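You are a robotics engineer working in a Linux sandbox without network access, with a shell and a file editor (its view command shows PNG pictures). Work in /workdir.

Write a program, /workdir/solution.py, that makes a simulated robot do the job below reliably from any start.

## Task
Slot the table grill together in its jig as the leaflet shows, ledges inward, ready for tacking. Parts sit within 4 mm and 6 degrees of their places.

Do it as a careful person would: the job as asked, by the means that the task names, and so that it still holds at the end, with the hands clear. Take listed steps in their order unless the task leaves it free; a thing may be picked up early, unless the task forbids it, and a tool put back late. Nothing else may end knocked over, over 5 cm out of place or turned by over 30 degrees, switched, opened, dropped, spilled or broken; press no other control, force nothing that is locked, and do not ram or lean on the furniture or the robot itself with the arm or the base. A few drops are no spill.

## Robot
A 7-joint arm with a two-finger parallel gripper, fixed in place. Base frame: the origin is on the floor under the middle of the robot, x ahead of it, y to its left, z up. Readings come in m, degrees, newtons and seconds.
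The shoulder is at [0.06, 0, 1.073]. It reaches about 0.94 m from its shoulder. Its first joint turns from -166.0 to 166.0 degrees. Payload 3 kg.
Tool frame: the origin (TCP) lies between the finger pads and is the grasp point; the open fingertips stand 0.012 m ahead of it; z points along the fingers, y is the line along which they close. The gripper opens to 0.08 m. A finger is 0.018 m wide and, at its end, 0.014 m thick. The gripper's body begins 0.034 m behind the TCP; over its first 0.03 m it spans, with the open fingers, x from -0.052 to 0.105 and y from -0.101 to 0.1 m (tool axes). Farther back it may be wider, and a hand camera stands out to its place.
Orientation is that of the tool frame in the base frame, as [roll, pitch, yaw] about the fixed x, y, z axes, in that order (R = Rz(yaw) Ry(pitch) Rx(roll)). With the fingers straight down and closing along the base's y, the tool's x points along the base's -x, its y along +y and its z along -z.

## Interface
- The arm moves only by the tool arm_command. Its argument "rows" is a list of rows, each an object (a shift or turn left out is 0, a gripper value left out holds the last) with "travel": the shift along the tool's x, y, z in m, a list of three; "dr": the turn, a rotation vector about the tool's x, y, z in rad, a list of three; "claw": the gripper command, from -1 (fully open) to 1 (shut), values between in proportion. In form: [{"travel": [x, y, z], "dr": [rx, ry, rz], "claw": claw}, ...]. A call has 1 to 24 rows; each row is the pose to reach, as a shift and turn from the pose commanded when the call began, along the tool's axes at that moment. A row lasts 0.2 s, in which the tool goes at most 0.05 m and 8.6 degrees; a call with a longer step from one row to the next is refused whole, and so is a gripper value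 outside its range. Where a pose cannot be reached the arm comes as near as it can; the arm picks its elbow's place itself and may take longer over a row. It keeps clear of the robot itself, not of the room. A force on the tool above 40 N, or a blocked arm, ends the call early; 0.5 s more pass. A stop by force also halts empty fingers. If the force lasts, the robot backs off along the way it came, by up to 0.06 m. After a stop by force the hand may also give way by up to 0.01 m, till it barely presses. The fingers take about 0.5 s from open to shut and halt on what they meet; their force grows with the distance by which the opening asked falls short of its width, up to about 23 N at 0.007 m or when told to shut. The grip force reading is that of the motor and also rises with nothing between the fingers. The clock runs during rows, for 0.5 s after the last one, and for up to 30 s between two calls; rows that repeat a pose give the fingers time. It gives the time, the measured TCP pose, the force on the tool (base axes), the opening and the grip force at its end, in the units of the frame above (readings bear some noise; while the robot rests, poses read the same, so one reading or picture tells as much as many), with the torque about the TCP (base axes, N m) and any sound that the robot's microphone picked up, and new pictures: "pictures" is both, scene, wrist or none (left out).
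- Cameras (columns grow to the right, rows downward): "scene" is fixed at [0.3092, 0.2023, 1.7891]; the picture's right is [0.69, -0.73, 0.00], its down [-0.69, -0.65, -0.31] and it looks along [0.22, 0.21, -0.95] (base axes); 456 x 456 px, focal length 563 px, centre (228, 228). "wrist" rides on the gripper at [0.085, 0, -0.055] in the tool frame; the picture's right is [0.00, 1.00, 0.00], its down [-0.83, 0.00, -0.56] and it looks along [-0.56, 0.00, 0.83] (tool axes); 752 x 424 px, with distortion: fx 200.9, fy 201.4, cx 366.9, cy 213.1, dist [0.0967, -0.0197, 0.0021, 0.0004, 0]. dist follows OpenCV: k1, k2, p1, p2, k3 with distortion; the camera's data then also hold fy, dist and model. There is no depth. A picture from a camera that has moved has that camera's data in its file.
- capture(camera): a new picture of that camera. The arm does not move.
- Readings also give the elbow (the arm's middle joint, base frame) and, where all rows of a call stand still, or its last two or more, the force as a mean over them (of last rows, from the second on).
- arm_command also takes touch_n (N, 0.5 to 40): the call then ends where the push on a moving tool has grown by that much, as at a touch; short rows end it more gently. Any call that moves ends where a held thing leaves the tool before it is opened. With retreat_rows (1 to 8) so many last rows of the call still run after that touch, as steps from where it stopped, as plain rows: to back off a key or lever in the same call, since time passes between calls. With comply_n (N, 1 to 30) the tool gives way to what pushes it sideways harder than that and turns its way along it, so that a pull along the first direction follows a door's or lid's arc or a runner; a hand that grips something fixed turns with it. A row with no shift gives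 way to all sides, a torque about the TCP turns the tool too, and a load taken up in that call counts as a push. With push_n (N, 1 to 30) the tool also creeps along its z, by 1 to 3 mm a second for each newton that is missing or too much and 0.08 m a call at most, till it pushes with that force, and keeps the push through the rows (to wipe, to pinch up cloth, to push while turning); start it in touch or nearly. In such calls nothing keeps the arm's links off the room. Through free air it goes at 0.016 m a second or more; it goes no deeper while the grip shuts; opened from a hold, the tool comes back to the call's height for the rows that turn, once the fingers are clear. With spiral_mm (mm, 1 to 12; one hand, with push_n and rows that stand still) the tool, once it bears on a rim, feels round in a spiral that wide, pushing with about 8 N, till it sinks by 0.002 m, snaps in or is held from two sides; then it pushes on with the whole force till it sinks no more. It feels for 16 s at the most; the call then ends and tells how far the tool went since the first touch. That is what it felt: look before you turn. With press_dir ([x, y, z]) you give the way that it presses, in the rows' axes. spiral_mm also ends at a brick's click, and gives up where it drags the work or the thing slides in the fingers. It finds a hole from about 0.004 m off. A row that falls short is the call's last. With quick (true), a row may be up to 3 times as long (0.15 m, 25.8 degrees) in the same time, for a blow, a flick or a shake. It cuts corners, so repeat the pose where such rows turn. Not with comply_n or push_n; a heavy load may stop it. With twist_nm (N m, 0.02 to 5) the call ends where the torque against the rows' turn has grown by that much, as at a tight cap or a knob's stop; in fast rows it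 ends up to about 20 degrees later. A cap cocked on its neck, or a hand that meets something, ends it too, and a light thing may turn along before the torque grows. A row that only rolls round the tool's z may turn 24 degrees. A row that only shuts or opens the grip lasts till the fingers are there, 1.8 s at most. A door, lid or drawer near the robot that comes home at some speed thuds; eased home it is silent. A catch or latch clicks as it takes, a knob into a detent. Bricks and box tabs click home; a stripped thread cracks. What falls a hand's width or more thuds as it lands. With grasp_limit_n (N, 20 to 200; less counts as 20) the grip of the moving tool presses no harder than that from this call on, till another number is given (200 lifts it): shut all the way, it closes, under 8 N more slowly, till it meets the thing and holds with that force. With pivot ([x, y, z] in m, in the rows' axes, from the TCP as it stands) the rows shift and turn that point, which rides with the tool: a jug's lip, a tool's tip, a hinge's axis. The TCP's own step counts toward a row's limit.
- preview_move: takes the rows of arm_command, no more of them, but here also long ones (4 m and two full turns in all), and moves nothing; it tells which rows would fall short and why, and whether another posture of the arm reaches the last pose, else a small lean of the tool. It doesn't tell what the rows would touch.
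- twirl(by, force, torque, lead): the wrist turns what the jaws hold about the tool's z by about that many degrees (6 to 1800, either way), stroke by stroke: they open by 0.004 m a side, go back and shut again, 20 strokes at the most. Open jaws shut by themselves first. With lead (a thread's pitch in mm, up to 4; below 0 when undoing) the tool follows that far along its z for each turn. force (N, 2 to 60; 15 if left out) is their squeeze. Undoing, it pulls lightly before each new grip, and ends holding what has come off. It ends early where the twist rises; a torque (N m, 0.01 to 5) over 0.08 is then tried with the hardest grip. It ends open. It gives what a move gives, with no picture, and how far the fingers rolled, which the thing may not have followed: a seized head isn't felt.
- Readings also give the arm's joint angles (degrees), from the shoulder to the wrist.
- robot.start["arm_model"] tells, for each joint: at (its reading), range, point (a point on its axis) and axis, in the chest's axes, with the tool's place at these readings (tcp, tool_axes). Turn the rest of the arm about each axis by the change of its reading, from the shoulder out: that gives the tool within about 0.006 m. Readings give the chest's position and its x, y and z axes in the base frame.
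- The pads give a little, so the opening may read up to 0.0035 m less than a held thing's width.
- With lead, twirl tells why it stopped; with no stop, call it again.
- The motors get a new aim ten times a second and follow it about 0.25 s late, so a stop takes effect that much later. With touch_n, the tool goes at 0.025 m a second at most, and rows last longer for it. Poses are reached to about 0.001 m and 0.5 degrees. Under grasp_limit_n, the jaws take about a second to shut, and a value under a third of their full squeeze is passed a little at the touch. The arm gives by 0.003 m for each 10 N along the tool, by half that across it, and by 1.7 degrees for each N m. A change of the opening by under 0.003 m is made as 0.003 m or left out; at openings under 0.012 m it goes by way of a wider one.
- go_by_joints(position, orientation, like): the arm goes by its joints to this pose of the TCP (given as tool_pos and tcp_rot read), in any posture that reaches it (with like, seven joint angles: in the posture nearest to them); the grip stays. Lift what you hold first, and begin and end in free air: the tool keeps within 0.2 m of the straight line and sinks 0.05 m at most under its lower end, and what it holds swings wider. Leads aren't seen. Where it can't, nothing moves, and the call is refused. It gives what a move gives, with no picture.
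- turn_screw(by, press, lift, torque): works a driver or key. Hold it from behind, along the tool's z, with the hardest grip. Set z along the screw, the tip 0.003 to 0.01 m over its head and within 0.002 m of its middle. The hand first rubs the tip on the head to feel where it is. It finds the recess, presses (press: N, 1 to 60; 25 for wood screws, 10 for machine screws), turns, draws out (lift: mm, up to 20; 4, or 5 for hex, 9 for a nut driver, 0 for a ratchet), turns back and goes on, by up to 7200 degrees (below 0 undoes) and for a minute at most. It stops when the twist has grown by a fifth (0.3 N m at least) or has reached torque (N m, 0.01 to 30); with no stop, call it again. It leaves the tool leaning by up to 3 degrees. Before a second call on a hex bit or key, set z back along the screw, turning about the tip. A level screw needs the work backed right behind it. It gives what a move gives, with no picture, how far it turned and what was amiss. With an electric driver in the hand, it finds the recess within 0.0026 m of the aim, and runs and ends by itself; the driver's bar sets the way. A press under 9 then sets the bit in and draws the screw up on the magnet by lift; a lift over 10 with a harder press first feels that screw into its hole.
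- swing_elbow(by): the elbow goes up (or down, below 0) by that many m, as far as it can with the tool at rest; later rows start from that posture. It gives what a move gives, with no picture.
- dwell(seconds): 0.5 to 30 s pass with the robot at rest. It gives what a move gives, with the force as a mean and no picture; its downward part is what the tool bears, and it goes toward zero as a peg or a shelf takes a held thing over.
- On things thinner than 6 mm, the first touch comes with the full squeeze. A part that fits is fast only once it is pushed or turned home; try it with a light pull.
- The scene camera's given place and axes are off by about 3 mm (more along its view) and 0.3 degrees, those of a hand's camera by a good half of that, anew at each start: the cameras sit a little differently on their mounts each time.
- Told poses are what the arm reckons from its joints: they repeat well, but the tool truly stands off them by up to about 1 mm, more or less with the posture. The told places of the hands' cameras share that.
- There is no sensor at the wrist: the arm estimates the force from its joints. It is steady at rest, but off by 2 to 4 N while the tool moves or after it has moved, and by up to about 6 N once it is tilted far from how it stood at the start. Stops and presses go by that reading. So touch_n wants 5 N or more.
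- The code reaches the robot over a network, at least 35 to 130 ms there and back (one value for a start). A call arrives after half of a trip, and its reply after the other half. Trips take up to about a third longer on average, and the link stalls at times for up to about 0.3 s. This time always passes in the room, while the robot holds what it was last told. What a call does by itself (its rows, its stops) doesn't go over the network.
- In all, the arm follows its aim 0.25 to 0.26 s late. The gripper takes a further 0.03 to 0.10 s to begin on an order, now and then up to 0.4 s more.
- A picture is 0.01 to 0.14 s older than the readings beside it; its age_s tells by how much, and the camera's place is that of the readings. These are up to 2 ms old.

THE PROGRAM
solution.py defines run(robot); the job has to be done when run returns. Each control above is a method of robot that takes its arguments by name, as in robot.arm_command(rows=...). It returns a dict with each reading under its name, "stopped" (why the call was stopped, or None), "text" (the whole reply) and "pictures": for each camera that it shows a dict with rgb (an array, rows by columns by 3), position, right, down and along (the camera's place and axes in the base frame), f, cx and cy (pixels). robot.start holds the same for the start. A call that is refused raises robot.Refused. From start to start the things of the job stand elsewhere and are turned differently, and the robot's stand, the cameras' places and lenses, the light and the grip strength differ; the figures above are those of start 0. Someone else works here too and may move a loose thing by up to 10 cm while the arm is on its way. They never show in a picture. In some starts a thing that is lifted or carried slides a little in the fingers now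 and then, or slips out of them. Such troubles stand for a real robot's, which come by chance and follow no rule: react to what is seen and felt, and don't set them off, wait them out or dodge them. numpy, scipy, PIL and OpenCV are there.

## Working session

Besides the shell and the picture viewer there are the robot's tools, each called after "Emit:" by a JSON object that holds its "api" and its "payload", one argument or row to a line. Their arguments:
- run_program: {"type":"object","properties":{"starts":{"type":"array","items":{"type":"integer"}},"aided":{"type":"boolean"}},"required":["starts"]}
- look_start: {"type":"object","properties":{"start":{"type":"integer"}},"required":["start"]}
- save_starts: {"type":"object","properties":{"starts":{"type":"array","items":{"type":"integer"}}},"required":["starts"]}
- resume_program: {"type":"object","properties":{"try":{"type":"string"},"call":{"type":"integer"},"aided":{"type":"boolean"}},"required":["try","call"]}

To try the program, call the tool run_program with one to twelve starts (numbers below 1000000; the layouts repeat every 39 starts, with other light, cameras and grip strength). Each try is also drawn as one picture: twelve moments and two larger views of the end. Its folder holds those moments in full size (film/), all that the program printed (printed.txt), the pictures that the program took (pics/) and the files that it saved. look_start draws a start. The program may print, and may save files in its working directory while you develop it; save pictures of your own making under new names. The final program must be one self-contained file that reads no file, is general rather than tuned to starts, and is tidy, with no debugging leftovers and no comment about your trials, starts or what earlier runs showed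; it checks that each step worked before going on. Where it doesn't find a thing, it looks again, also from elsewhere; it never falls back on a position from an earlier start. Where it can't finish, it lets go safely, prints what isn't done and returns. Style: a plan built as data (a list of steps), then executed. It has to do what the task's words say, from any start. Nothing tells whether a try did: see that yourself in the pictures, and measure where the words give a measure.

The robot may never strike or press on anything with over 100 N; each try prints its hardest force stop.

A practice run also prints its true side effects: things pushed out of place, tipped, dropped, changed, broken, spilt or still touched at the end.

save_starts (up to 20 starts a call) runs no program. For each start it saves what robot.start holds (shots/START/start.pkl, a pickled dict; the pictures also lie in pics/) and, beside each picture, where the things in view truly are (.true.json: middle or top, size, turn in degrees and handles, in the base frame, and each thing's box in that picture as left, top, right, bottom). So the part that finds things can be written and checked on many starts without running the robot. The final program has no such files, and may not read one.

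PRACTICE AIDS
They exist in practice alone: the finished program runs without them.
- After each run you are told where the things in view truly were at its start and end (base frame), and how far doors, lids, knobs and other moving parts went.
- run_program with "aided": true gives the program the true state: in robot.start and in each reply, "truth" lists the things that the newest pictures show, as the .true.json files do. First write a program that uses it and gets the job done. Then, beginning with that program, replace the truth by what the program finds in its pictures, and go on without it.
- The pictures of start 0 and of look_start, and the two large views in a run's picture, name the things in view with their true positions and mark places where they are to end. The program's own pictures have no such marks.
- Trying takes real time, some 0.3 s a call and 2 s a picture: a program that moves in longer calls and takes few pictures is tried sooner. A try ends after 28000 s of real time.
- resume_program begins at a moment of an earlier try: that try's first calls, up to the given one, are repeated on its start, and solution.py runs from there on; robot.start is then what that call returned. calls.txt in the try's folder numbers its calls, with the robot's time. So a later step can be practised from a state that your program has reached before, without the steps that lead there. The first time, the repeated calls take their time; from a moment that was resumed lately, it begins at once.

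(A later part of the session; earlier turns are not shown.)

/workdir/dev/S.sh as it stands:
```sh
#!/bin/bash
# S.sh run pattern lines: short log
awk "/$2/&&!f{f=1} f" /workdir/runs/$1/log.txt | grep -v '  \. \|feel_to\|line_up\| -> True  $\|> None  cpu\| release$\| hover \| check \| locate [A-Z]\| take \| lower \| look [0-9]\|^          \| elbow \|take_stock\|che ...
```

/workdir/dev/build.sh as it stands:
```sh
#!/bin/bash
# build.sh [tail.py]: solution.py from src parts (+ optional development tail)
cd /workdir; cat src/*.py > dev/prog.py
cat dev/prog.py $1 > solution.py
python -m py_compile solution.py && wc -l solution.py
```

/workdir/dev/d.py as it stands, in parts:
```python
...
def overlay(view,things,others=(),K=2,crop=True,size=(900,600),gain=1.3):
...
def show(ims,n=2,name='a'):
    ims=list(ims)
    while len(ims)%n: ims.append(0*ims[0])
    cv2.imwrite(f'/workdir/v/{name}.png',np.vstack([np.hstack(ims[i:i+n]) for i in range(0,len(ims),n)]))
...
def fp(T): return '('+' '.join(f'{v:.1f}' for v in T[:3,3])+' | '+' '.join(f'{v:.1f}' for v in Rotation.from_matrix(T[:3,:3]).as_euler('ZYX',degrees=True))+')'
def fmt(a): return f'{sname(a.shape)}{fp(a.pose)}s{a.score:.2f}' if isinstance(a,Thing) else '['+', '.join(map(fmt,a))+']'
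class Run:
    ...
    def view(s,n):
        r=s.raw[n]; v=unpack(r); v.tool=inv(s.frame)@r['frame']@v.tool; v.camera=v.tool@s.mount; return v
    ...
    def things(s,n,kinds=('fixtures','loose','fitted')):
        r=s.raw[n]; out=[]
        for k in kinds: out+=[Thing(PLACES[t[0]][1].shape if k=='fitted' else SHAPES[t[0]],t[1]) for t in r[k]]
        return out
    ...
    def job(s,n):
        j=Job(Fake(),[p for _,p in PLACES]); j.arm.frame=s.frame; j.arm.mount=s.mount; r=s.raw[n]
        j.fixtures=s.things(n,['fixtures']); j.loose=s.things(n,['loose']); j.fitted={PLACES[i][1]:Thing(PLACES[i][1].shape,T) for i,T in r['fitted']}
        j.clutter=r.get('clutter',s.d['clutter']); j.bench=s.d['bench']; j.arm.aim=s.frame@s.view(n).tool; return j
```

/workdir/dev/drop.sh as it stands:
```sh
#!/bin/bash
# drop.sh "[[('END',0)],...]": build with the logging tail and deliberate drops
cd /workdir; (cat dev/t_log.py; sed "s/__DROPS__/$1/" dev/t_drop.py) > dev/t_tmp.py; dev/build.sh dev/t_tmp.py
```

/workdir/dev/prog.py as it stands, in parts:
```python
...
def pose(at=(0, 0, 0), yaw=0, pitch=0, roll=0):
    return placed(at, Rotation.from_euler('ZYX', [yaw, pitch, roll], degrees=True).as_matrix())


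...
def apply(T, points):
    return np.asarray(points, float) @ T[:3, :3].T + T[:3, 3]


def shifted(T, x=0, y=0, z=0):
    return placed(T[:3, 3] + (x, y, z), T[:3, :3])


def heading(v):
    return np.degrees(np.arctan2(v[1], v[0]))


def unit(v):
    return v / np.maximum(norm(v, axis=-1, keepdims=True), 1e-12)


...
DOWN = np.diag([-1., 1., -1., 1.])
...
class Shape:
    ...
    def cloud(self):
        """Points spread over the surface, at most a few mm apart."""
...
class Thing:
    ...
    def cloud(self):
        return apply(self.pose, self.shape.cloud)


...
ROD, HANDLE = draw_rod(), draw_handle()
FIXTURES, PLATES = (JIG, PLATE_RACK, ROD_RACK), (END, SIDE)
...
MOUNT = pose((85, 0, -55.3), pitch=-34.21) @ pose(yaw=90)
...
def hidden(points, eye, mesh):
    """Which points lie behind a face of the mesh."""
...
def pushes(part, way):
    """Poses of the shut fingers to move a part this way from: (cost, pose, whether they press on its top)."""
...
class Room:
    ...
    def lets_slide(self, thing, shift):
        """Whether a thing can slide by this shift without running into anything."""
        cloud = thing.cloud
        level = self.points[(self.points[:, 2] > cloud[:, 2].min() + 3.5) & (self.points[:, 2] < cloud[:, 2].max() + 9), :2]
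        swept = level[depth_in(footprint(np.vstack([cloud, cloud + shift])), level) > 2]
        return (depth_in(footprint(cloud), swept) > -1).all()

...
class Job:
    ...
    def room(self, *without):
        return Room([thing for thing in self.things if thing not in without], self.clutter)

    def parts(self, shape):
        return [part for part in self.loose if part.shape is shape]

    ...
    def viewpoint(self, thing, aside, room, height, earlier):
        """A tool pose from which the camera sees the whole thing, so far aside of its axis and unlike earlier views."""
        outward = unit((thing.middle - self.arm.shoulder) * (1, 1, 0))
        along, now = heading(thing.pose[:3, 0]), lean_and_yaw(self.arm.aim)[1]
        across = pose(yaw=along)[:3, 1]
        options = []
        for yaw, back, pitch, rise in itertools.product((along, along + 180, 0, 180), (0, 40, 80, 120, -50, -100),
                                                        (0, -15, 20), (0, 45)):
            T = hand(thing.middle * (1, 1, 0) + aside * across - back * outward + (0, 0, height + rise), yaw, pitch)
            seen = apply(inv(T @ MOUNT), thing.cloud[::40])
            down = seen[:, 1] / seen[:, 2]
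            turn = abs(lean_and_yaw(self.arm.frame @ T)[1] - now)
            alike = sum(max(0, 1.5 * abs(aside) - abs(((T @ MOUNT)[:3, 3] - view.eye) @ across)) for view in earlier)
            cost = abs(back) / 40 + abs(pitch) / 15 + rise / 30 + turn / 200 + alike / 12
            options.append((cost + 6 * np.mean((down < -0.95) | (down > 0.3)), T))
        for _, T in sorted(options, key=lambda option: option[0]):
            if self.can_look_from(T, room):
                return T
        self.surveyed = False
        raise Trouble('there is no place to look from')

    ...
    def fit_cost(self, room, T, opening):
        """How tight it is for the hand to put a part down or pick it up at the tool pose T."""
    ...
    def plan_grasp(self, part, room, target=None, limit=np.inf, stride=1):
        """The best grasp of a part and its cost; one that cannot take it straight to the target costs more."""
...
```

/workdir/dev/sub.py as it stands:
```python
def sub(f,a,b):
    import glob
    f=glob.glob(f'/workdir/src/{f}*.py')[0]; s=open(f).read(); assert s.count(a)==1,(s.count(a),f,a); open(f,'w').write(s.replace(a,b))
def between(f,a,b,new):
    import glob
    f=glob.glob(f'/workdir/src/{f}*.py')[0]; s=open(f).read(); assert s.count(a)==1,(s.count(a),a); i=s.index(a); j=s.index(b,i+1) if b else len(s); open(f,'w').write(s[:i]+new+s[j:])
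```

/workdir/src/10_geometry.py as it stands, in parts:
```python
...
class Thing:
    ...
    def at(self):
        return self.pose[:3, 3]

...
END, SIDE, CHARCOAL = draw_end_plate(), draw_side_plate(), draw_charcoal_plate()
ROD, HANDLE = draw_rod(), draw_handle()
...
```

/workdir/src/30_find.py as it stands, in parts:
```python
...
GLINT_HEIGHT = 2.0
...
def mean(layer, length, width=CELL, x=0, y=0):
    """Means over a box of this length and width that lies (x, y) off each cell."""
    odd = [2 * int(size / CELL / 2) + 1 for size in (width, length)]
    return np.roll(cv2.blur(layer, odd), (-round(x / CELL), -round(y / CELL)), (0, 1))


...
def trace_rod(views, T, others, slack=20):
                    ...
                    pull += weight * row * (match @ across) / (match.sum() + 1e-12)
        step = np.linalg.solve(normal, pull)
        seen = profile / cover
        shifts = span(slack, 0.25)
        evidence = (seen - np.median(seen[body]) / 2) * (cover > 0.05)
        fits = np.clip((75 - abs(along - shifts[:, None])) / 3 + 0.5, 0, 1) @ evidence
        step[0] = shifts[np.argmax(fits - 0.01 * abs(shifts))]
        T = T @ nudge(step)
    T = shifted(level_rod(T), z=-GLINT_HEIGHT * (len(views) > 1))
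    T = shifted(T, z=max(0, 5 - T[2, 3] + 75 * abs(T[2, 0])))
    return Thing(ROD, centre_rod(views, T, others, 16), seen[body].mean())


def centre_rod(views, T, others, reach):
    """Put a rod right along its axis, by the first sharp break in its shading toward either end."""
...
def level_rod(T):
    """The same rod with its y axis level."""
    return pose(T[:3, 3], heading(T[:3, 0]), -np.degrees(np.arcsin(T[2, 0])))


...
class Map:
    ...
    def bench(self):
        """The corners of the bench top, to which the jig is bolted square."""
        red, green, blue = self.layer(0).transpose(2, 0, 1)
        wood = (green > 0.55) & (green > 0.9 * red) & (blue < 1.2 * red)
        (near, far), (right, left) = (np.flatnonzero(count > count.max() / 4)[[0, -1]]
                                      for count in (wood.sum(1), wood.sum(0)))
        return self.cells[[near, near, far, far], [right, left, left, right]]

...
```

View /workdir/v/a.png

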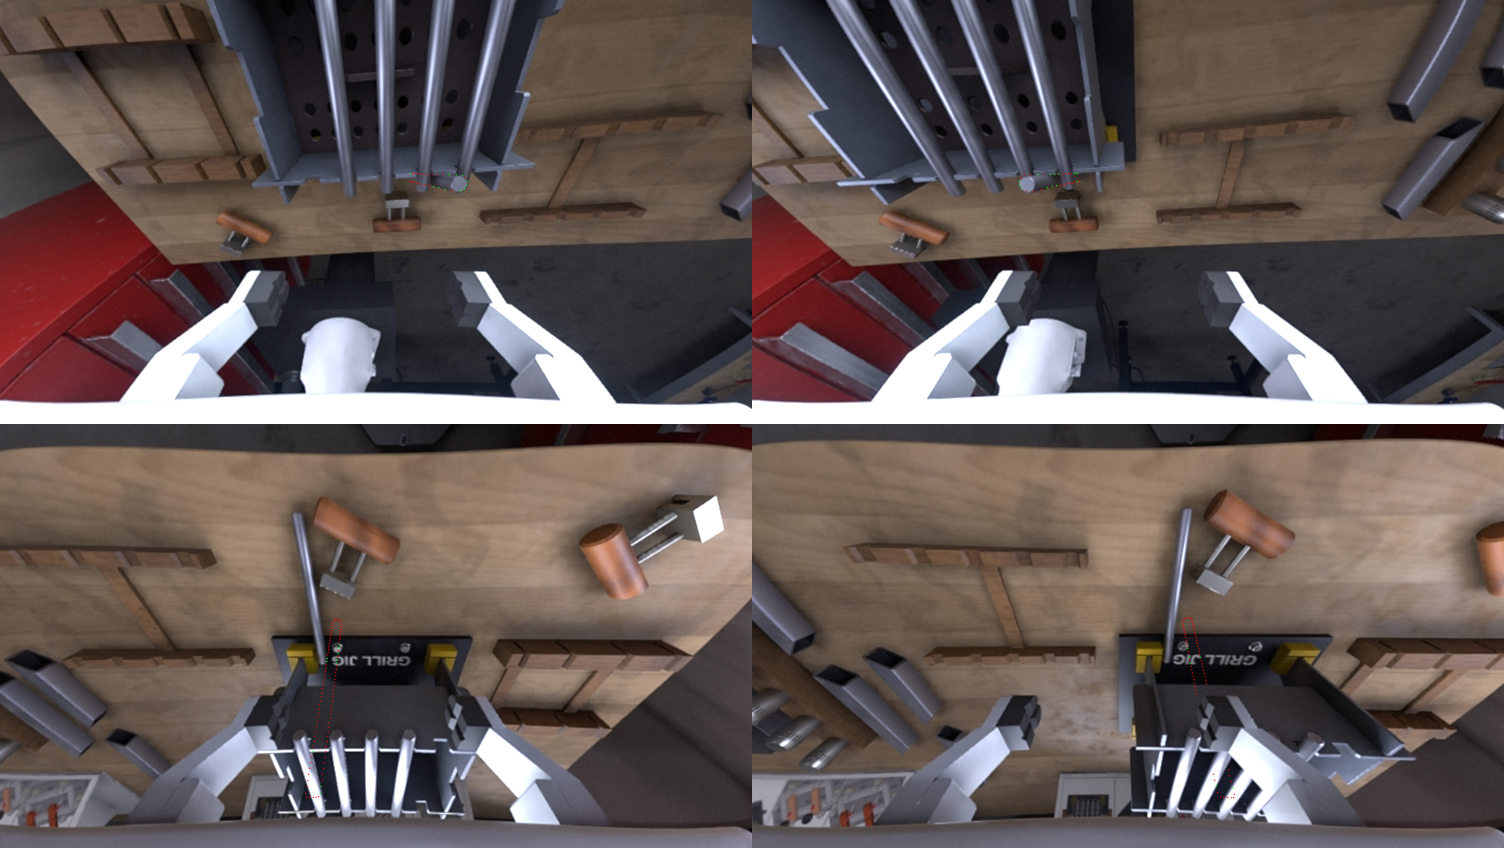

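```bash
cd /workdir/dev; cat > a_.py <<'EOF'
from sub import *
sub('30',"""    T = shifted(level_rod(T), z=-GLINT_HEIGHT * (len(views) > 1))
    T = shifted(T, z=max(0, 5 - T[2, 3] + 75 * abs(T[2, 0])))
    return Thing(ROD, centre_rod(views, T, others, 16), seen[body].mean())
""","""    T = level_rod(shifted(T, z=-GLINT_HEIGHT * (len(views) > 1)))
    return Thing(ROD, level_rod(centre_rod(views, T, others, 16)), seen[body].mean())
""")
sub('30','''    """The same rod with its y axis level."""
    return pose(T[:3, 3], heading(T[:3, 0]), -np.degrees(np.arcsin(T[2, 0])))
''','''    """The same rod with its y axis level, and no lower than the bench."""
    T = pose(T[:3, 3], heading(T[:3, 0]), -np.degrees(np.arcsin(T[2, 0])))
    return shifted(T, z=max(0, 5 * T[2, 2] + 75 * abs(T[2, 0]) - T[2, 3]))
''')
sub('60',"""        across = pose(yaw=along)[:3, 1]
        options = []
""","""        across, points, options = pose(yaw=along)[:3, 1], thing.cloud[::40], []
        walls = [seen.mesh for seen in self.fitted.values() if seen.shape in PLATES and thing in self.loose]
""")
sub('60',"""            seen = apply(inv(T @ MOUNT), thing.cloud[::40])
""","""            eye, seen = (T @ MOUNT)[:3, 3], apply(inv(T @ MOUNT), points)
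""")
sub('60',"abs(((T @ MOUNT)[:3, 3] - view.eye) @ across)","abs((eye - view.eye) @ across)")
sub('60',"""            options.append((cost + 6 * np.mean((down < -0.95) | (down > 0.3)), T))
""","""            unseen = np.any([down < -0.95, down > 0.3, *(hidden(points, eye, wall) for wall in walls)], 0)
            end_on = (thing.shape is ROD) * (unit(eye - thing.middle) @ thing.pose[:3, 0]) ** 8
            options.append((cost + 6 * unseen.mean() + 8 * end_on, T))
""")
EOF
grep -n "level_rod" ../src/*.py; python a_.py; ./build.sh; cat > b_.py <<'EOF'
from d import *
r=Run('028_start60'); j=r.job(73); rod=j.parts(ROD)[0]; print(fmt(rod),len(rod.cloud[::40])); room=j.room()
class V: pass
vs=[]
for a in (55,-55):
    t=time.time(); T=j.viewpoint(rod,a,room,200,vs); v=V(); v.eye=(T@MOUNT)[:3,3]; vs.append(v); print(fp(T@DOWN),v.eye,time.time()-t)
EOF
python b_.py; ./drop.sh "[[('CHARCOAL',0),('ROD',2),('HANDLE',0)],[('ROD',1),('ROD',4),('HANDLE',1)],[('CHARCOAL',0),('ROD',3),('HANDLE',1)],[('ROD',0),('HANDLE',0),('HANDLE',1)]]"; cat t_drop.py | head -30
```

```text
../src/30_find.py:124:    T = shifted(level_rod(T), z=-GLINT_HEIGHT * (len(views) > 1))
../src/30_find.py:154:def level_rod(T):
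2239 solution.py
ROD(-84.7 -39.3 72.1 | -4.2 -66.5 0.0)s0.00 25
(-80.7 15.5 200.0 | 0.0 0.0 0.0) [-165.65   15.5   255.3 ] 0.1286461353302002
(-88.7 -94.2 200.0 | 0.0 0.0 0.0) [-173.74  -94.2   255.3 ] 0.14496135711669922
2353 solution.py

# ======== deliberate drops
DROPS=__DROPS__
_go=Arm.go
def go(self,path,gap=None):
    job=STATE['job']
    if 'rng' not in STATE:
        STATE['rng']=rng=np.random.default_rng(int(self.robot.start['pictures']['scene']['rgb'][::7,::7].sum()))
        STATE['todo']=[list(d) for d in DROPS[rng.integers(len(DROPS))]]
    if job.held and STACK and STACK[-1]=='hover' and len(path)>3:
        for d in STATE['todo']:
            if d[0]==sname(job.held.shape) and d[1]==sum(p.shape is job.held.shape for p in job.fitted) and 'fit' in STACK and 'lay_aside' not in STACK:
                STATE['todo'].remove(d); i=int(STATE['rng'].integers(max(2,len(path)//4),len(path)))
                first=max(0,i-20)
                if first: self.follow(path[:first])
                steps=[offset(self.commanded,s) for s in path[first:i+2]]
                rows=[{'travel':(s[:3]/1000).tolist(),'dr':np.radians(s[3:]).tolist(),**({'claw':1-min(80,job.grasp.width+9)/40} if k+first>=i else {})} for k,s in enumerate(steps)]
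                self.command(rows); self.aim=self.told
                print('DROP',d,fp(path[i]@job.held.pose)); log('DROP',d,fp(path[i]@job.held.pose))
                self.holding=0; raise Slipped('dropped on purpose')
    _go(self,path,gap)
Arm.go=go
_chk=Job.check
def chk(j,place,*a):
    r=_chk(j,place,*a)
    if r and STATE.get('todo')==[] and not any(not upright(p) and p.shape is not ROD for p in j.loose) and not j.lost and not j.wanted(place.shape): print('ENOUGH'); raise SystemExit
    return r
Job.check=chk
```

Emit:
{"api": "run_program", "payload": {
  "starts": [62,95,98,99,101],
  "aided": true
}}

```text
start 62: the program ran to its end; ended at 623 s after 220 calls; force stops 0; side effects: none; picture: runs/029_start62/film.png
truly, at the start (base frame, m): end plate middle [0.555, 0.099, 0.798], turned 0.0 degrees; side plate middle [0.555, 0.187, 0.778], turned 0.0 degrees; grill handle middle [0.402, 0.052, 0.752], turned -20.0 degrees; end plate middle [0.555, 0.056, 0.798], turned 0.0 degrees; side plate middle [0.555, 0.144, 0.778], turned 0.0 degrees; grill handle middle [0.379, -0.108, 0.752], turned -174.0 degrees; charcoal plate middle [0.672, -0.385, 0.754], turned 85.0 degrees; grill rod middle [0.45, -0.265, 0.76], turned 0.0 degrees; grill rod middle [0.469, -0.083, 0.745], turned 94.0 degrees; grill rod middle [0.45, -0.345, 0.76], turned 0.0 degrees; grill rod middle [0.422, -0.454, 0.745], turned -160.0 degrees; grill rod middle [0.587, -0.209, 0.753], turned -60.0 degrees; short mitred tube middle [0.435, -0.502, 0.75], turned 0.0 degrees; short mitred tube middle [0.435, -0.554, 0.75], turned 0.0 degrees; locating peg middle [0.405, -0.615, 0.772], turned -90.0 degrees
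truly, at the end (base frame, m): end plate middle [0.575, -0.037, 0.8], turned 180.0 degrees; side plate middle [0.515, -0.111, 0.821], turned 90.0 degrees; grill handle middle [0.402, 0.052, 0.752], turned -20.0 degrees; end plate middle [0.575, -0.185, 0.801], turned 0.0 degrees; side plate middle [0.635, -0.111, 0.821], turned 90.0 degrees; charcoal plate middle [0.575, -0.113, 0.786], turned 90.0 degrees; grill rod middle [0.45, -0.265, 0.76], turned 0.0 degrees; grill rod middle [0.422, -0.454, 0.745], turned -160.0 degrees; grill rod middle [0.45, -0.305, 0.76], turned 180.0 degrees; leaflet middle [0.787, -0.076, 0.873], turned -89.0 degrees; short mitred tube middle [0.435, -0.502, 0.75], turned 0.0 degrees; long mitred tube middle [0.61, -0.554, 0.75], turned 0.0 degrees; short mitred tube middle [0.435, -0.554, 0.75], turned 0.0 degrees; locating peg middle [0.597, -0.615, 0.772], turned -90.0 degrees; locating peg middle [0.549, -0.615, 0.772], turned -90.0 degrees; locating peg middle [0.645, -0.615, 0.772], turned -90.0 degrees
DROP ['CHARCOAL', 0] (10.4 -29.8 127.9 | 90.0 0.0 0.0)
fit the charcoal plate: dropped on purpose
fit the charcoal plate: there is no place to lay the charcoal plate aside
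empty the hand: there is no place to lay the charcoal plate aside
empty the hand: there is no place to lay the charcoal plate aside
empty the hand: there is no place to lay the charcoal plate aside
empty the hand: there is no place to lay the charcoal plate aside
empty the hand: there is no place to lay the charcoal plate aside
empty the hand: there is no place to lay the charcoal plate aside
empty the hand: there is no place to lay the charcoal plate aside
empty the hand: there is no place to lay the charcoal plate aside
Not done: empty the hand, fit the charcoal plate, fit rod 1, fit rod 2, fit rod 3, fit rod 4, fit rod 5, fit the right handle, fit the left handle, check the grill
time 623.1 cpu 443 views 61 calls 219

start 95: the program ran to its end; ended at 1231 s after 478 calls; force stops 0; side effects: none; picture: runs/029_start95/film.png
truly, at the start (base frame, m): end plate middle [0.505, 0.049, 0.798], turned 0.0 degrees; side plate middle [0.505, 0.137, 0.778], turned 0.0 degrees; grill handle middle [0.356, -0.004, 0.752], turned 113.0 degrees; end plate middle [0.505, 0.006, 0.798], turned 0.0 degrees; side plate middle [0.505, 0.094, 0.778], turned 0.0 degrees; grill handle middle [0.344, -0.113, 0.752], turned 72.0 degrees; charcoal plate middle [0.602, -0.406, 0.754], turned 86.0 degrees; grill rod middle [0.288, -0.304, 0.745], turned 86.0 degrees; grill rod middle [0.415, -0.352, 0.748], turned -119.0 degrees; grill rod middle [0.566, -0.16, 0.753], turned 159.0 degrees; grill rod middle [0.491, -0.54, 0.745], turned 5.0 degrees; grill rod middle [0.4, -0.475, 0.76], turned 0.0 degrees; leaflet middle [0.825, -0.238, 0.873], turned -100.0 degrees
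truly, at the end (base frame, m): end plate middle [0.525, -0.086, 0.801], turned -180.0 degrees; side plate middle [0.585, -0.16, 0.82], turned 90.0 degrees; grill handle middle [0.525, -0.265, 0.84], turned -90.0 degrees; end plate middle [0.525, -0.234, 0.801], turned 0.0 degrees; side plate middle [0.465, -0.16, 0.82], turned 90.0 degrees; grill handle middle [0.525, -0.055, 0.84], turned 90.0 degrees; charcoal plate middle [0.524, -0.162, 0.807], turned -90.0 degrees; grill rod middle [0.525, -0.161, 0.849], turned -180.0 degrees; grill rod middle [0.525, -0.189, 0.849], turned 180.0 degrees; grill rod middle [0.526, -0.133, 0.849], turned 0.0 degrees; grill rod middle [0.526, -0.105, 0.849], turned 0.0 degrees; grill rod middle [0.525, -0.216, 0.849], turned 0.0 degrees; leaflet middle [0.825, -0.238, 0.873], turned -100.0 degrees
fit the right end plate: the arm does not reach that far
DROP ['ROD', 1] (-56.5 -121.8 131.6 | -0.0 0.0 0.0)
fit rod 2: dropped on purpose
fit rod 3: the fingers met something on their way down
fit rod 4: the fingers met something on their way down
DROP ['ROD', 4] (-80.0 -318.8 48.6 | 2.2 0.9 -0.0)
fit rod 5: dropped on purpose
DROP ['HANDLE', 1] (-86.7 47.8 136.6 | 90.0 0.0 0.0)
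fit the left handle: dropped on purpose
ENOUGH
time 1230.9 cpu 530 views 141 calls 476

start 98: the program ran to its end; ended at 1587 s after 560 calls; force stops 0; side effects: none; picture: runs/029_start98/film.png
truly, at the start (base frame, m): end plate middle [0.605, 0.049, 0.798], turned 0.0 degrees; side plate middle [0.605, 0.137, 0.778], turned 0.0 degrees; grill handle middle [0.472, 0.024, 0.752], turned 18.0 degrees; end plate middle [0.605, 0.006, 0.798], turned 0.0 degrees; side plate middle [0.605, 0.094, 0.778], turned 0.0 degrees; grill handle middle [0.445, -0.214, 0.752], turned -73.0 degrees; charcoal plate middle [0.727, -0.395, 0.754], turned 177.0 degrees; grill rod middle [0.617, -0.342, 0.749], turned -88.0 degrees; grill rod middle [0.749, -0.235, 0.75], turned -58.0 degrees; grill rod middle [0.41, -0.452, 0.745], turned -80.0 degrees; grill rod middle [0.597, -0.498, 0.745], turned -1.0 degrees; grill rod middle [0.599, -0.174, 0.753], turned 152.0 degrees
truly, at the end (base frame, m): end plate middle [0.625, -0.086, 0.8], turned -180.0 degrees; side plate middle [0.565, -0.16, 0.82], turned 90.0 degrees; grill handle middle [0.472, 0.024, 0.752], turned 18.0 degrees; end plate middle [0.625, -0.234, 0.8], turned 0.0 degrees; side plate middle [0.685, -0.16, 0.82], turned 90.0 degrees; grill handle middle [0.445, -0.214, 0.752], turned -73.0 degrees; charcoal plate middle [0.732, -0.358, 0.754], turned 8.0 degrees; grill rod middle [0.617, -0.342, 0.749], turned -88.0 degrees; grill rod middle [0.499, -0.355, 0.76], turned -180.0 degrees; grill rod middle [0.41, -0.452, 0.745], turned -80.0 degrees; grill rod middle [0.597, -0.498, 0.745], turned -1.0 degrees; grill rod middle [0.499, -0.396, 0.76], turned 0.0 degrees;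 short mitred tube middle [0.485, -0.552, 0.75], turned 0.0 degrees; long mitred tube middle [0.66, -0.552, 0.75], turned 0.0 degrees; short mitred tube middle [0.485, -0.604, 0.75], turned 0.0 degrees; long mitred tube middle [0.66, -0.604, 0.75], turned 0.0 degrees
DROP ['CHARCOAL', 0] (3.5 -8.3 128.0 | 90.0 0.0 0.0)
fit the charcoal plate: dropped on purpose
fit the charcoal plate: there is no room to grasp the charcoal plate
fit the charcoal plate: there is no room to grasp the charcoal plate
fit the charcoal plate: there is no room to grasp the charcoal plate
fit the charcoal plate: there is no room to grasp the charcoal plate
fit the charcoal plate: there is no room to grasp the charcoal plate
fit the charcoal plate: there is no room to grasp the charcoal plate
fit the charcoal plate: there is no room to grasp the charcoal plate
fit the charcoal plate: there is no room to grasp the charcoal plate
fit the charcoal plate: there is no room to grasp the charcoal plate
fit the charcoal plate: there is no room to grasp the charcoal plate
fit the charcoal plate: there is no room to grasp the charcoal plate
fit the charcoal plate: there is no room to grasp the charcoal plate
Not done: fit the charcoal plate, fit rod 1, fit rod 2, fit rod 3, fit rod 4, fit rod 5, fit the right handle, fit the left handle
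time 1587.4 cpu 1020 views 227 calls 559

start 99: the program ran to its end; ended at 1254 s after 534 calls; force stops 0; side effects: none; picture: runs/029_start99/film.png
truly, at the start (base frame, m): end plate middle [0.555, 0.099, 0.798], turned 0.0 degrees; side plate middle [0.555, 0.187, 0.778], turned 0.0 degrees; grill handle middle [0.387, 0.105, 0.752], turned -42.0 degrees; end plate middle [0.555, 0.056, 0.798], turned 0.0 degrees; side plate middle [0.555, 0.144, 0.778], turned 0.0 degrees; grill handle middle [0.416, -0.178, 0.752], turned 85.0 degrees; charcoal plate middle [0.622, -0.338, 0.754], turned 175.0 degrees; grill rod middle [0.693, -0.123, 0.751], turned 170.0 degrees; grill rod middle [0.349, -0.225, 0.745], turned 91.0 degrees; grill rod middle [0.577, -0.101, 0.753], turned 82.0 degrees; grill rod middle [0.45, -0.385, 0.76], turned 0.0 degrees; grill rod middle [0.692, -0.446, 0.745], turned -15.0 degrees
truly, at the end (base frame, m): end plate middle [0.575, -0.036, 0.8], turned 180.0 degrees; side plate middle [0.515, -0.11, 0.82], turned 90.0 degrees; grill handle middle [0.575, -0.005, 0.84], turned 90.0 degrees; end plate middle [0.575, -0.184, 0.8], turned 0.0 degrees; side plate middle [0.635, -0.11, 0.82], turned 90.0 degrees; grill handle middle [0.576, -0.215, 0.84], turned -90.0 degrees; charcoal plate middle [0.575, -0.11, 0.807], turned 90.0 degrees; grill rod middle [0.575, -0.138, 0.849], turned 0.0 degrees; grill rod middle [0.576, -0.083, 0.849], turned -180.0 degrees; grill rod middle [0.575, -0.166, 0.849], turned 0.0 degrees; grill rod middle [0.575, -0.11, 0.849], turned 0.0 degrees; grill rod middle [0.574, -0.054, 0.849], turned -180.0 degrees; leaflet middle [0.907, -0.132, 0.873], turned -90.0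 degrees
DROP ['CHARCOAL', 0] (27.6 -136.8 127.1 | -90.0 0.0 0.0)
fit the charcoal plate: dropped on purpose
DROP ['ROD', 3] (47.4 -154.2 131.1 | 0.0 0.0 0.0)
fit rod 4: dropped on purpose
fit rod 5: the part slipped out of the fingers
DROP ['HANDLE', 1] (-87.1 134.6 104.6 | 90.0 0.0 0.0)
fit the left handle: dropped on purpose
ENOUGH
time 1253.7 cpu 448 views 156 calls 533

start 101: the program ran to its end; ended at 2095 s after 788 calls; force stops 0; side effects: none; picture: runs/029_start101/film.png
truly, at the start (base frame, m): end plate middle [0.555, 0.099, 0.798], turned 0.0 degrees; side plate middle [0.555, 0.187, 0.778], turned 0.0 degrees; grill handle middle [0.402, 0.052, 0.752], turned -20.0 degrees; end plate middle [0.555, 0.056, 0.798], turned 0.0 degrees; side plate middle [0.555, 0.144, 0.778], turned 0.0 degrees; grill handle middle [0.379, -0.108, 0.752], turned -174.0 degrees; charcoal plate middle [0.672, -0.385, 0.754], turned 85.0 degrees; grill rod middle [0.45, -0.265, 0.76], turned 0.0 degrees; grill rod middle [0.469, -0.083, 0.745], turned 94.0 degrees; grill rod middle [0.45, -0.345, 0.76], turned 0.0 degrees; grill rod middle [0.422, -0.454, 0.745], turned -160.0 degrees; grill rod middle [0.587, -0.209, 0.753], turned -60.0 degrees; leaflet middle [0.787, -0.076, 0.873], turned -89.0 degrees
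truly, at the end (base frame, m): end plate middle [0.575, -0.036, 0.8], turned -180.0 degrees; side plate middle [0.515, -0.11, 0.821], turned 90.0 degrees; grill handle middle [0.402, 0.052, 0.752], turned -20.0 degrees; end plate middle [0.575, -0.184, 0.8], turned 0.0 degrees; side plate middle [0.635, -0.11, 0.82], turned 90.0 degrees; grill handle middle [0.497, -0.119, 0.775], turned -62.0 degrees; charcoal plate middle [0.575, -0.11, 0.807], turned 90.0 degrees; grill rod middle [0.575, -0.111, 0.849], turned 0.0 degrees; grill rod middle [0.576, -0.167, 0.849], turned -180.0 degrees; grill rod middle [0.576, -0.054, 0.849], turned 0.0 degrees; grill rod middle [0.576, -0.082, 0.849], turned -180.0 degrees; grill rod middle [0.575, -0.139, 0.849], turned 0.0 degrees; short mitred tube middle [0.435, -0.502, 0.75], turned 0.0 degrees; long mitred tube middle [0.61, -0.502, 0.75], turned 0.0 degrees; short mitred tube middle [0.435, -0.554, 0.75], turned 0.0 degrees; long mitred tube middle [0.61, -0.554, 0.75], turned 0.0 degrees
DROP ['ROD', 0] (-75.1 -163.1 133.7 | -0.0 0.0 -0.0)
fit rod 1: dropped on purpose
DROP ['HANDLE', 0] (-114.3 -18.4 137.1 | -90.0 0.0 0.0)
fit the right handle: dropped on purpose
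fit the right handle: there is no room to grasp the handle
fit the right handle: there is no room to grasp the handle
fit the right handle: there is no room to grasp the handle
fit the right handle: there is no room to grasp the handle
fit the right handle: there is no room to grasp the handle
fit the right handle: there is no room to grasp the handle
fit the right handle: there is no room to grasp the handle
fit the right handle: there is no room to grasp the handle
fit the right handle: there is no room to grasp the handle
fit the right handle: there is no room to grasp the handle
fit the right handle: there is no room to grasp the handle
fit the right handle: there is no room to grasp the handle
fit the right handle: there is no room to grasp the handle
Not done: fit the right handle, fit the left handle
time 2094.7 cpu 839 views 311 calls 787
```

```bash
cd /workdir/dev; ./S.sh 029_start62 'DROP' 14; echo; ./S.sh 029_start98 'DROP' 22; echo; ./S.sh 029_start101 'DROP..?.HANDLE' 6; echo; grep -m1 -B5 -A8 "does not reach" ../runs/029_start95/log.txt | sed 's/  */ /g' | cut -c1-160
```

```text
473 DROP ['CHARCOAL', 0] (10 -29 127 | 90 0 0)
527 strays CHARCOAL [ 2 -8.2] [CHARCOAL(19 -54 116 | -90 0 -179)s0.64, CHARCOAL(19 -54 112 | -90 0 0)s0.49]
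566 pick CHARCOAL(19 -55 116 | -90 0 179)s0.64 G(63 0 0 | -90 0 -135) o30 w3 a45 c9.2
587 lay_aside !! there is no place to lay the charcoal plate aside
587 lay_aside !! there is no place to lay the charcoal plate aside
587 lay_aside !! there is no place to lay the charcoal plate aside
587 lay_aside !! there is no place to lay the charcoal plate aside
587 lay_aside !! there is no place to lay the charcoal plate aside
587 lay_aside !! there is no place to lay the charcoal plate aside
587 lay_aside !! there is no place to lay the charcoal plate aside
587 lay_aside !! there is no place to lay the charcoal plate aside
587 lay_aside !! there is no place to lay the charcoal plate aside
587 withdraw

374 DROP ['CHARCOAL', 0] (3 -8 128 | 90 0 0)
428 strays CHARCOAL [0 0.6] [CHARCOAL(10 -26 115 | 90 0 180)s0.78, CHARCOAL(10 -26 115 | 90 0 180)s0.78]
464 pick CHARCOAL(9 -26 116 | 90 0 179)s0.78 G(-66 -5 0 | 60 0 -130) o26 w3 a40 c10.2
488 set_down (119 -208 59 | 6 36 18) CHARCOAL(100 -200 0 | 0 0 0)s0.00 12 3
533 strays CHARCOAL [ 100. -200.] [CHARCOAL(106 -198 29 | 7 0 180)s0.76, CHARCOAL(106 -198 29 | 7 0 180)s0.76]
598 strays CHARCOAL [ 106 -198.7] [CHARCOAL(106 -198 29 | 7 0 -179)s0.72, CHARCOAL(107 -199 29 | 7 0 -179)s0.68]
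685 strays CHARCOAL [ 106 -198.7] [CHARCOAL(106 -198 29 | 7 0 -179)s0.73, CHARCOAL(106 -198 29 | 7 0 -179)s0.68]
771 strays CHARCOAL [ 106 -198.8] [CHARCOAL(106 -198 29 | 7 0 -179)s0.70, CHARCOAL(107 -198 29 | 7 0 -179)s0.69]
857 strays CHARCOAL [ 106 -198.7] [CHARCOAL(106 -198 29 | 7 0 -179)s0.72, CHARCOAL(106 -198 28 | 7 0 -179)s0.69]
944 strays CHARCOAL [ 106 -198.7] [CHARCOAL(106 -198 28 | 7 0 -179)s0.70, CHARCOAL(106 -198 25 | 7 0 -0)s0.61]
1033 strays CHARCOAL [ 106 -198.8] [CHARCOAL(107 -198 29 | 7 0 -179)s0.68, CHARCOAL(106 -198 25 | 7 0 -0)s0.63]
1120 strays CHARCOAL [ 106 -198.7] [CHARCOAL(106 -198 29 | 7 0 -179)s0.69, CHARCOAL(106 -198 29 | 7 0 -179)s0.69]
1208 strays CHARCOAL [ 106 -198.9] [CHARCOAL(106 -198 28 | -172 0 179)s0.70, CHARCOAL(107 -198 29 | 7 0 -179)s0.69]
1294 strays CHARCOAL [ 106 -198.7] [CHARCOAL(107 -198 29 | 7 0 -179)s0.70, CHARCOAL(107 -198 29 | 7 0 -179)s0.70]
1381 strays CHARCOAL [ 106 -198.7] [CHARCOAL(107 -198 29 | 7 0 -179)s0.69, CHARCOAL(107 -198 29 | 7 0 -179)s0.68]
1469 strays CHARCOAL [ 106 -198.7] [CHARCOAL(107 -198 29 | 7 0 -179)s0.69, CHARCOAL(107 -198 29 | -172 0 179)s0.69]
1556 strays CHARCOAL [ 106 -198.6] [CHARCOAL(107 -198 29 | 7 0 -179)s0.69, CHARCOAL(107 -198 29 | 7 0 -179)s0.69]
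1556 withdraw

865 DROP ['HANDLE', 0] (-114 -18 137 | -90 0 0)
933 strays HANDLE [-107 -23. ] [HANDLE(-98 4 23 | -62 -24 -80)s0.50, HANDLE(-77 17 27 | -65 -23 102)s0.42]
972 strays HANDLE [-77 -12.4] [HANDLE(-99 4 24 | -63 -24 -80)s0.50, HANDLE(-93 13 22 | -58 -5 -44)s0.34]
1037 strays HANDLE [-99. 4.7] [HANDLE(-98 4 24 | -62 -24 -80)s0.52, HANDLE(-78 16 28 | -65 -24 100)s0.45]
1076 strays HANDLE [-77 -12.6] [HANDLE(-100 4 25 | -62 -24 -85)s0.42, HANDLE(-96 6 23 | -65 -20 -67)s0.35]
1145 strays HANDLE [-98 4.6] [HANDLE(-99 4 24 | -62 -24 -80)s0.50, HANDLE(-78 16 27 | -65 -21 100)s0.38]

 176.6 c66 fit END(0.0 -80.0 8.0 | 0.0 0.0 0.0)s0.00
 176.6 c66 take END(-19.9 160.2 6.5 | -0.1 -0.0 0.1)s0.65 END(0.0 -80.0 8.0 | 0.0 0.0 0.0)s0.00
 176.6 c66 locate END(-19.9 160.2 6.5 | -0.1 -0.0 0.1)s0.65
 179.6 c67 . 5 tool(-147.7 36.1 134.7 | -179.9 9.8 -0.0) F [-1.6, -0.6, -0.8] gap 31.1 0.1N J [32, 14, -67, 145, -135, -27, -73]
 181.6 c68 . 10 tool(-86.0 125.1 153.1 | -179.8 5.3 0.3) F [-2.0, -1.1, -0.5] gap 80.0 0.2N J [23, 14, -33, 130, -163, -32, -22]
 181.6 c68 locate !! Wound the arm does not reach that far
 181.6 c68 take !! Wound the arm does not reach that far
 181.6 c68 fit !! Wound the arm does not reach that far
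 181.6 c68 unwind
 182.5 c69 . 10 tool(-86.3 125.9 155.4 | -179.8 5.7 -0.0) F [-1.5, -0.9, -0.7] gap 80.0 0.0N J [23, 14, -33, 130, -163, -32, -22]
 187.2 c69 fit END(0.0 -80.0 8.0 | 0.0 0.0 0.0)s0.00
 187.2 c69 take END(-19.9 160.2 6.5 | -0.1 -0.0 0.1)s0.65 END(0.0 -80.0 8.0 | 0.0 0.0 0.0)s0.00
 187.2 c69 locate END(-19.9 160.2 6.5 | -0.1 -0.0 0.1)s0.65
 190.6 c70 . 12 tool(-19.4 216.3 166.2 | -0.0 -0.0 0.0) F [-0.8, -2.1, 0.1] gap 80.0 0.0N J [-10, 0, 17, 147, 0, 33, 7]
```

```bash
cd /workdir/dev; grep -n "^CHARCOAL" -A4 ../src/10_geometry.py; grep -n "^HANDLE" -A5 ../src/10_geometry.py; cat > b_.py <<'EOF'
from d import *
ims=[]
for name,t in (('029_start62',565),('029_start98',463),('029_start98',532),('029_start101',971)):
    r=Run(name); ns=[n for n in range(len(r.raw)) if r.raw[n]['stack'][-1]=='locate' and r.raw[n]['t']<t+2][-2:] if t!=532 else [n for n in range(len(r.raw)) if r.raw[n]['stack'][-1]=='locate' and r.raw[n]['t']>500][:2]
    sh=HANDLE if '101' in name else CHARCOAL
    for n in ns:
        th=[x for x in r.things(n) if x.shape is sh and x.at[2]>10][-1:] or [x for x in r.things(n) if x.shape is sh]
        ims.append(overlay(r.view(n),th,K=3,size=(470,400)))
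    print(name,ns,fmt(th),[(x['centre'],x['tilt']) for x in r.raw[ns[0]]['truth'] if x['name']==('grill handle' if sh is HANDLE else 'charcoal plate')])
show(ims,4)
EOF
python b_.py
```

```text
029_start62 [59, 60] [CHARCOAL(19.2 -54.9 116.1 | -90.4 0.2 -179.9)s0.00] [([0.595, -0.165, 0.867], 0)]
029_start98 [57, 58] [CHARCOAL(10.4 -26.0 115.9 | 90.4 -0.1 180.0)s0.00] [([0.636, -0.186, 0.867], 0)]
029_start98 [59, 60] [CHARCOAL(100.0 -200.0 0.0 | 0.0 0.0 0.0)s0.00] [([0.732, -0.358, 0.754], 180)]
029_start101 [103, 104] [HANDLE(-98.7 4.9 23.8 | -62.9 -24.1 -80.0)s0.00] [([0.402, 0.052, 0.752], 0), ([0.497, -0.119, 0.775], 82)]
```

View /workdir/v/a.png

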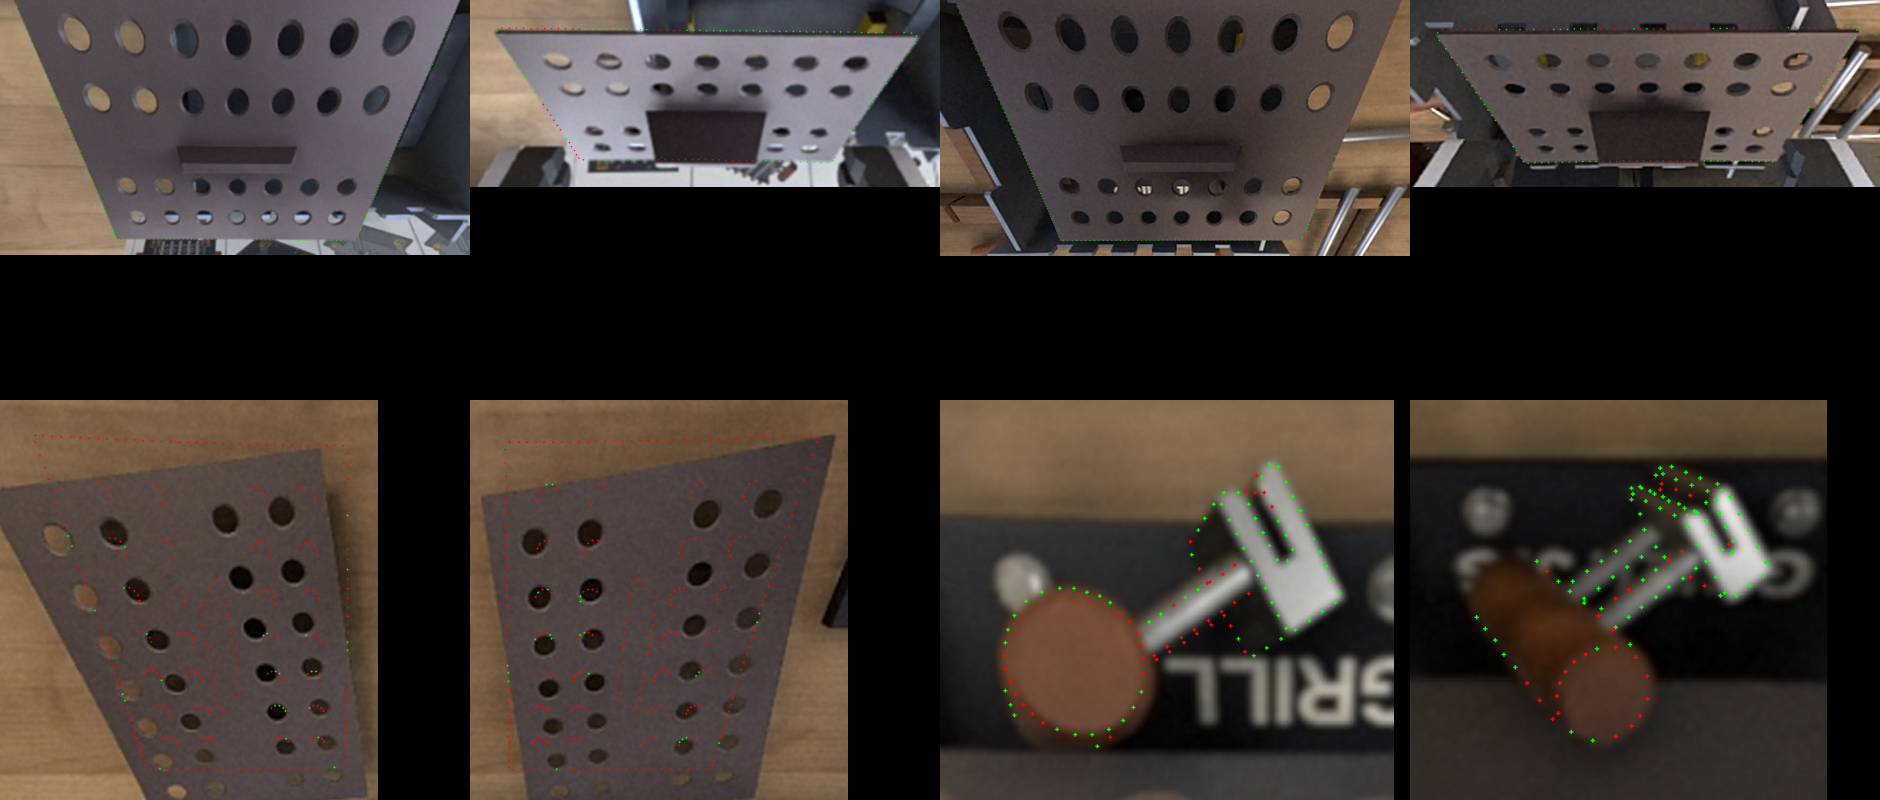

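```bash
cd /workdir/dev; grep -n "CHARCOAL = \|HANDLE = " -A4 ../src/10_geometry.py; grep -n "def best_fit" -B32 -A12 ../src/20_views.py; cat > b_.py <<'EOF'
from d import *
r=Run('029_start101'); j=r.job(104); part=[x for x in j.parts(HANDLE) if x.at[2]>10][0]; room=j.room(part); print(fmt(part),part.middle,part.cloud.min(0),part.cloud.max(0))
for turn in (90,135,180,225,270):
    way=pose(yaw=turn)[:3,0]; holds=list(pushes(part,way))
    ok=[(round(c,1),p,round(max(j.fit_cost(room,shifted(T,*k*30*way),0) for k in (0,.5,1.1)),1)) for c,T,p in holds]
    print(turn,[room.lets_slide(part,l*way) for l in (30,50,80,110)],[round(j.plan_grasp(Thing(HANDLE,shifted(part.pose,*l*way)),room)[1],1) for l in (30,50,80,110)],sorted(o for o in ok if o[2]<99)[:3])
EOF
python b_.py
```

```text
281:END, SIDE, CHARCOAL = draw_end_plate(), draw_side_plate(), draw_charcoal_plate()
282:ROD, HANDLE = draw_rod(), draw_handle()
283-FIXTURES, PLATES = (JIG, PLATE_RACK, ROD_RACK), (END, SIDE)
284-
285-
168-        some = np.random.default_rng(0).permutation(len(points))[:160]
169-        local = apply(inv(frame), np.stack([points[some], points[some] + 0.1 * directions[some]]))
170-        for part in np.array_split(np.arange(len(steps)), len(steps) // 1000 + 1):
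171-            pixels, inside = view.project(apply(frame, local[:, None] @ turns[part] + steps[part, None, :3]))
172-            run = pixels[1] - pixels[0]
173-            way = np.round(np.arctan2(run[..., 1], run[..., 0]) * 8 / np.pi).astype(int) % 8
174-            at = np.round(pixels[0]).astype(int) * inside[0, ..., None]
175-            total[part] += np.sum(view.edges[way, at[..., 1], at[..., 0]] * inside[0], 1, dtype=float)
176-    grain = np.array([np.diff(np.unique(axis)).max(initial=0) for axis in steps.T])
177-    best = []
178-    for _ in range(keep):
179-        step = steps[np.argmax(total)]
180-        best.append(Thing(thing.shape, frame @ nudge(step) @ inv(pose(pivot))))
181-        total[(abs(steps - step) <= 1.5 * grain).all(1)] = -1
182-    return best
183-
184-
185-def search_edge_on(view, thing, steps, pivot):
186-    """For a held part that shows edge-on: the step that lays its corners best on the marks along it."""
187-    points, directions = view.outline(thing, spacing=2)
188-    marks = apply(inv(thing.pose), points[abs(directions @ thing.pose[:3, 1]) > 0.95])
189-    marks = marks[abs(marks[:, 1]) < 1.6] * (1, 0, 1)
190-    marks = marks[np.unique(np.round(marks), axis=0, return_index=True)[1]]
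191-    light = cv2.GaussianBlur(np.log(view.colour + 15), None, 0.7)
192-    change = cv2.GaussianBlur(np.sqrt(norm(cv2.Sobel(light, -1, 0, 1), axis=2)), None, 0.6, sigmaY=1.2) - 0.45
193-    turns = Rotation.from_rotvec(np.radians(steps[:, 3:])).as_matrix().transpose(0, 2, 1)
194-    pixels, inside = view.project(apply(thing.pose, (marks - pivot) @ turns + pivot + steps[:, None, :3]))
195-    at = np.round(pixels).astype(int) * inside[..., None]
196-    scores = np.sum(change[at[..., 1], at[..., 0]] * inside, 1) / max(len(marks), 2)
197-    return steps[np.argmax(scores - abs(steps) @ (0.008, 0, 0.001, 0, 0.008, 0))]
198-
199-
200:def best_fit(views, guesses, spread, others=(), **options):
201-    return max((refine(views, guess, spread, others, **options) for guess in guesses), key=lambda t: t.score)
202-
203-
204-def calibrate(views, jig):
205-    """The jig's pose and the hand camera's pose on the tool that agree with all views."""
206-    stiffness = 1 / np.square(np.r_[50, 50, 20, 0.02, 0.02, 10, 3, 3, 3, 0.3, 0.3, 0.3, [0.35] * 3 * len(views)])
207-    state = np.zeros(len(stiffness))
208-    for reach in (7, 6, 5, 4, 3, 2, 1.5, 1.5):
209-        normal, pull, scores = np.diag(stiffness), -stiffness * state, []
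210-        T = jig @ nudge(state[:6])
211-        for i, view in enumerate(views):
212-            own = slice(12 + 3 * i, 15 + 3 * i)
HANDLE(-98.7 4.9 23.8 | -62.9 -24.1 -80.0)s0.00 [-77.06 -12.45  37.34] [-106.25  -45.03    7.44] [-49.37  26.26  79.58]
90 [np.False_, np.False_, np.False_, np.False_] [inf, inf, inf, inf] [(np.float64(3.4), True, np.float64(6.1)), (np.float64(3.9), True, np.float64(2.4))]
135 [np.True_, np.True_, np.True_, np.True_] [inf, inf, np.float64(10.7), np.float64(8.7)] []
180 [np.False_, np.False_, np.False_, np.False_] [inf, np.float64(12.0), np.float64(8.7), np.float64(8.7)] [(np.float64(4.7), True, np.float64(2.4)), (np.float64(4.9), True, np.float64(5.4))]
225 [np.False_, np.False_, np.False_, np.False_] [inf, inf, np.float64(10.7), np.float64(8.7)] []
270 [np.False_, np.False_, np.False_, np.False_] [inf, inf, inf, np.float64(32.1)] [(np.float64(4.1), True, np.float64(5.6)), (np.float64(4.5), True, np.float64(2.6))]
```

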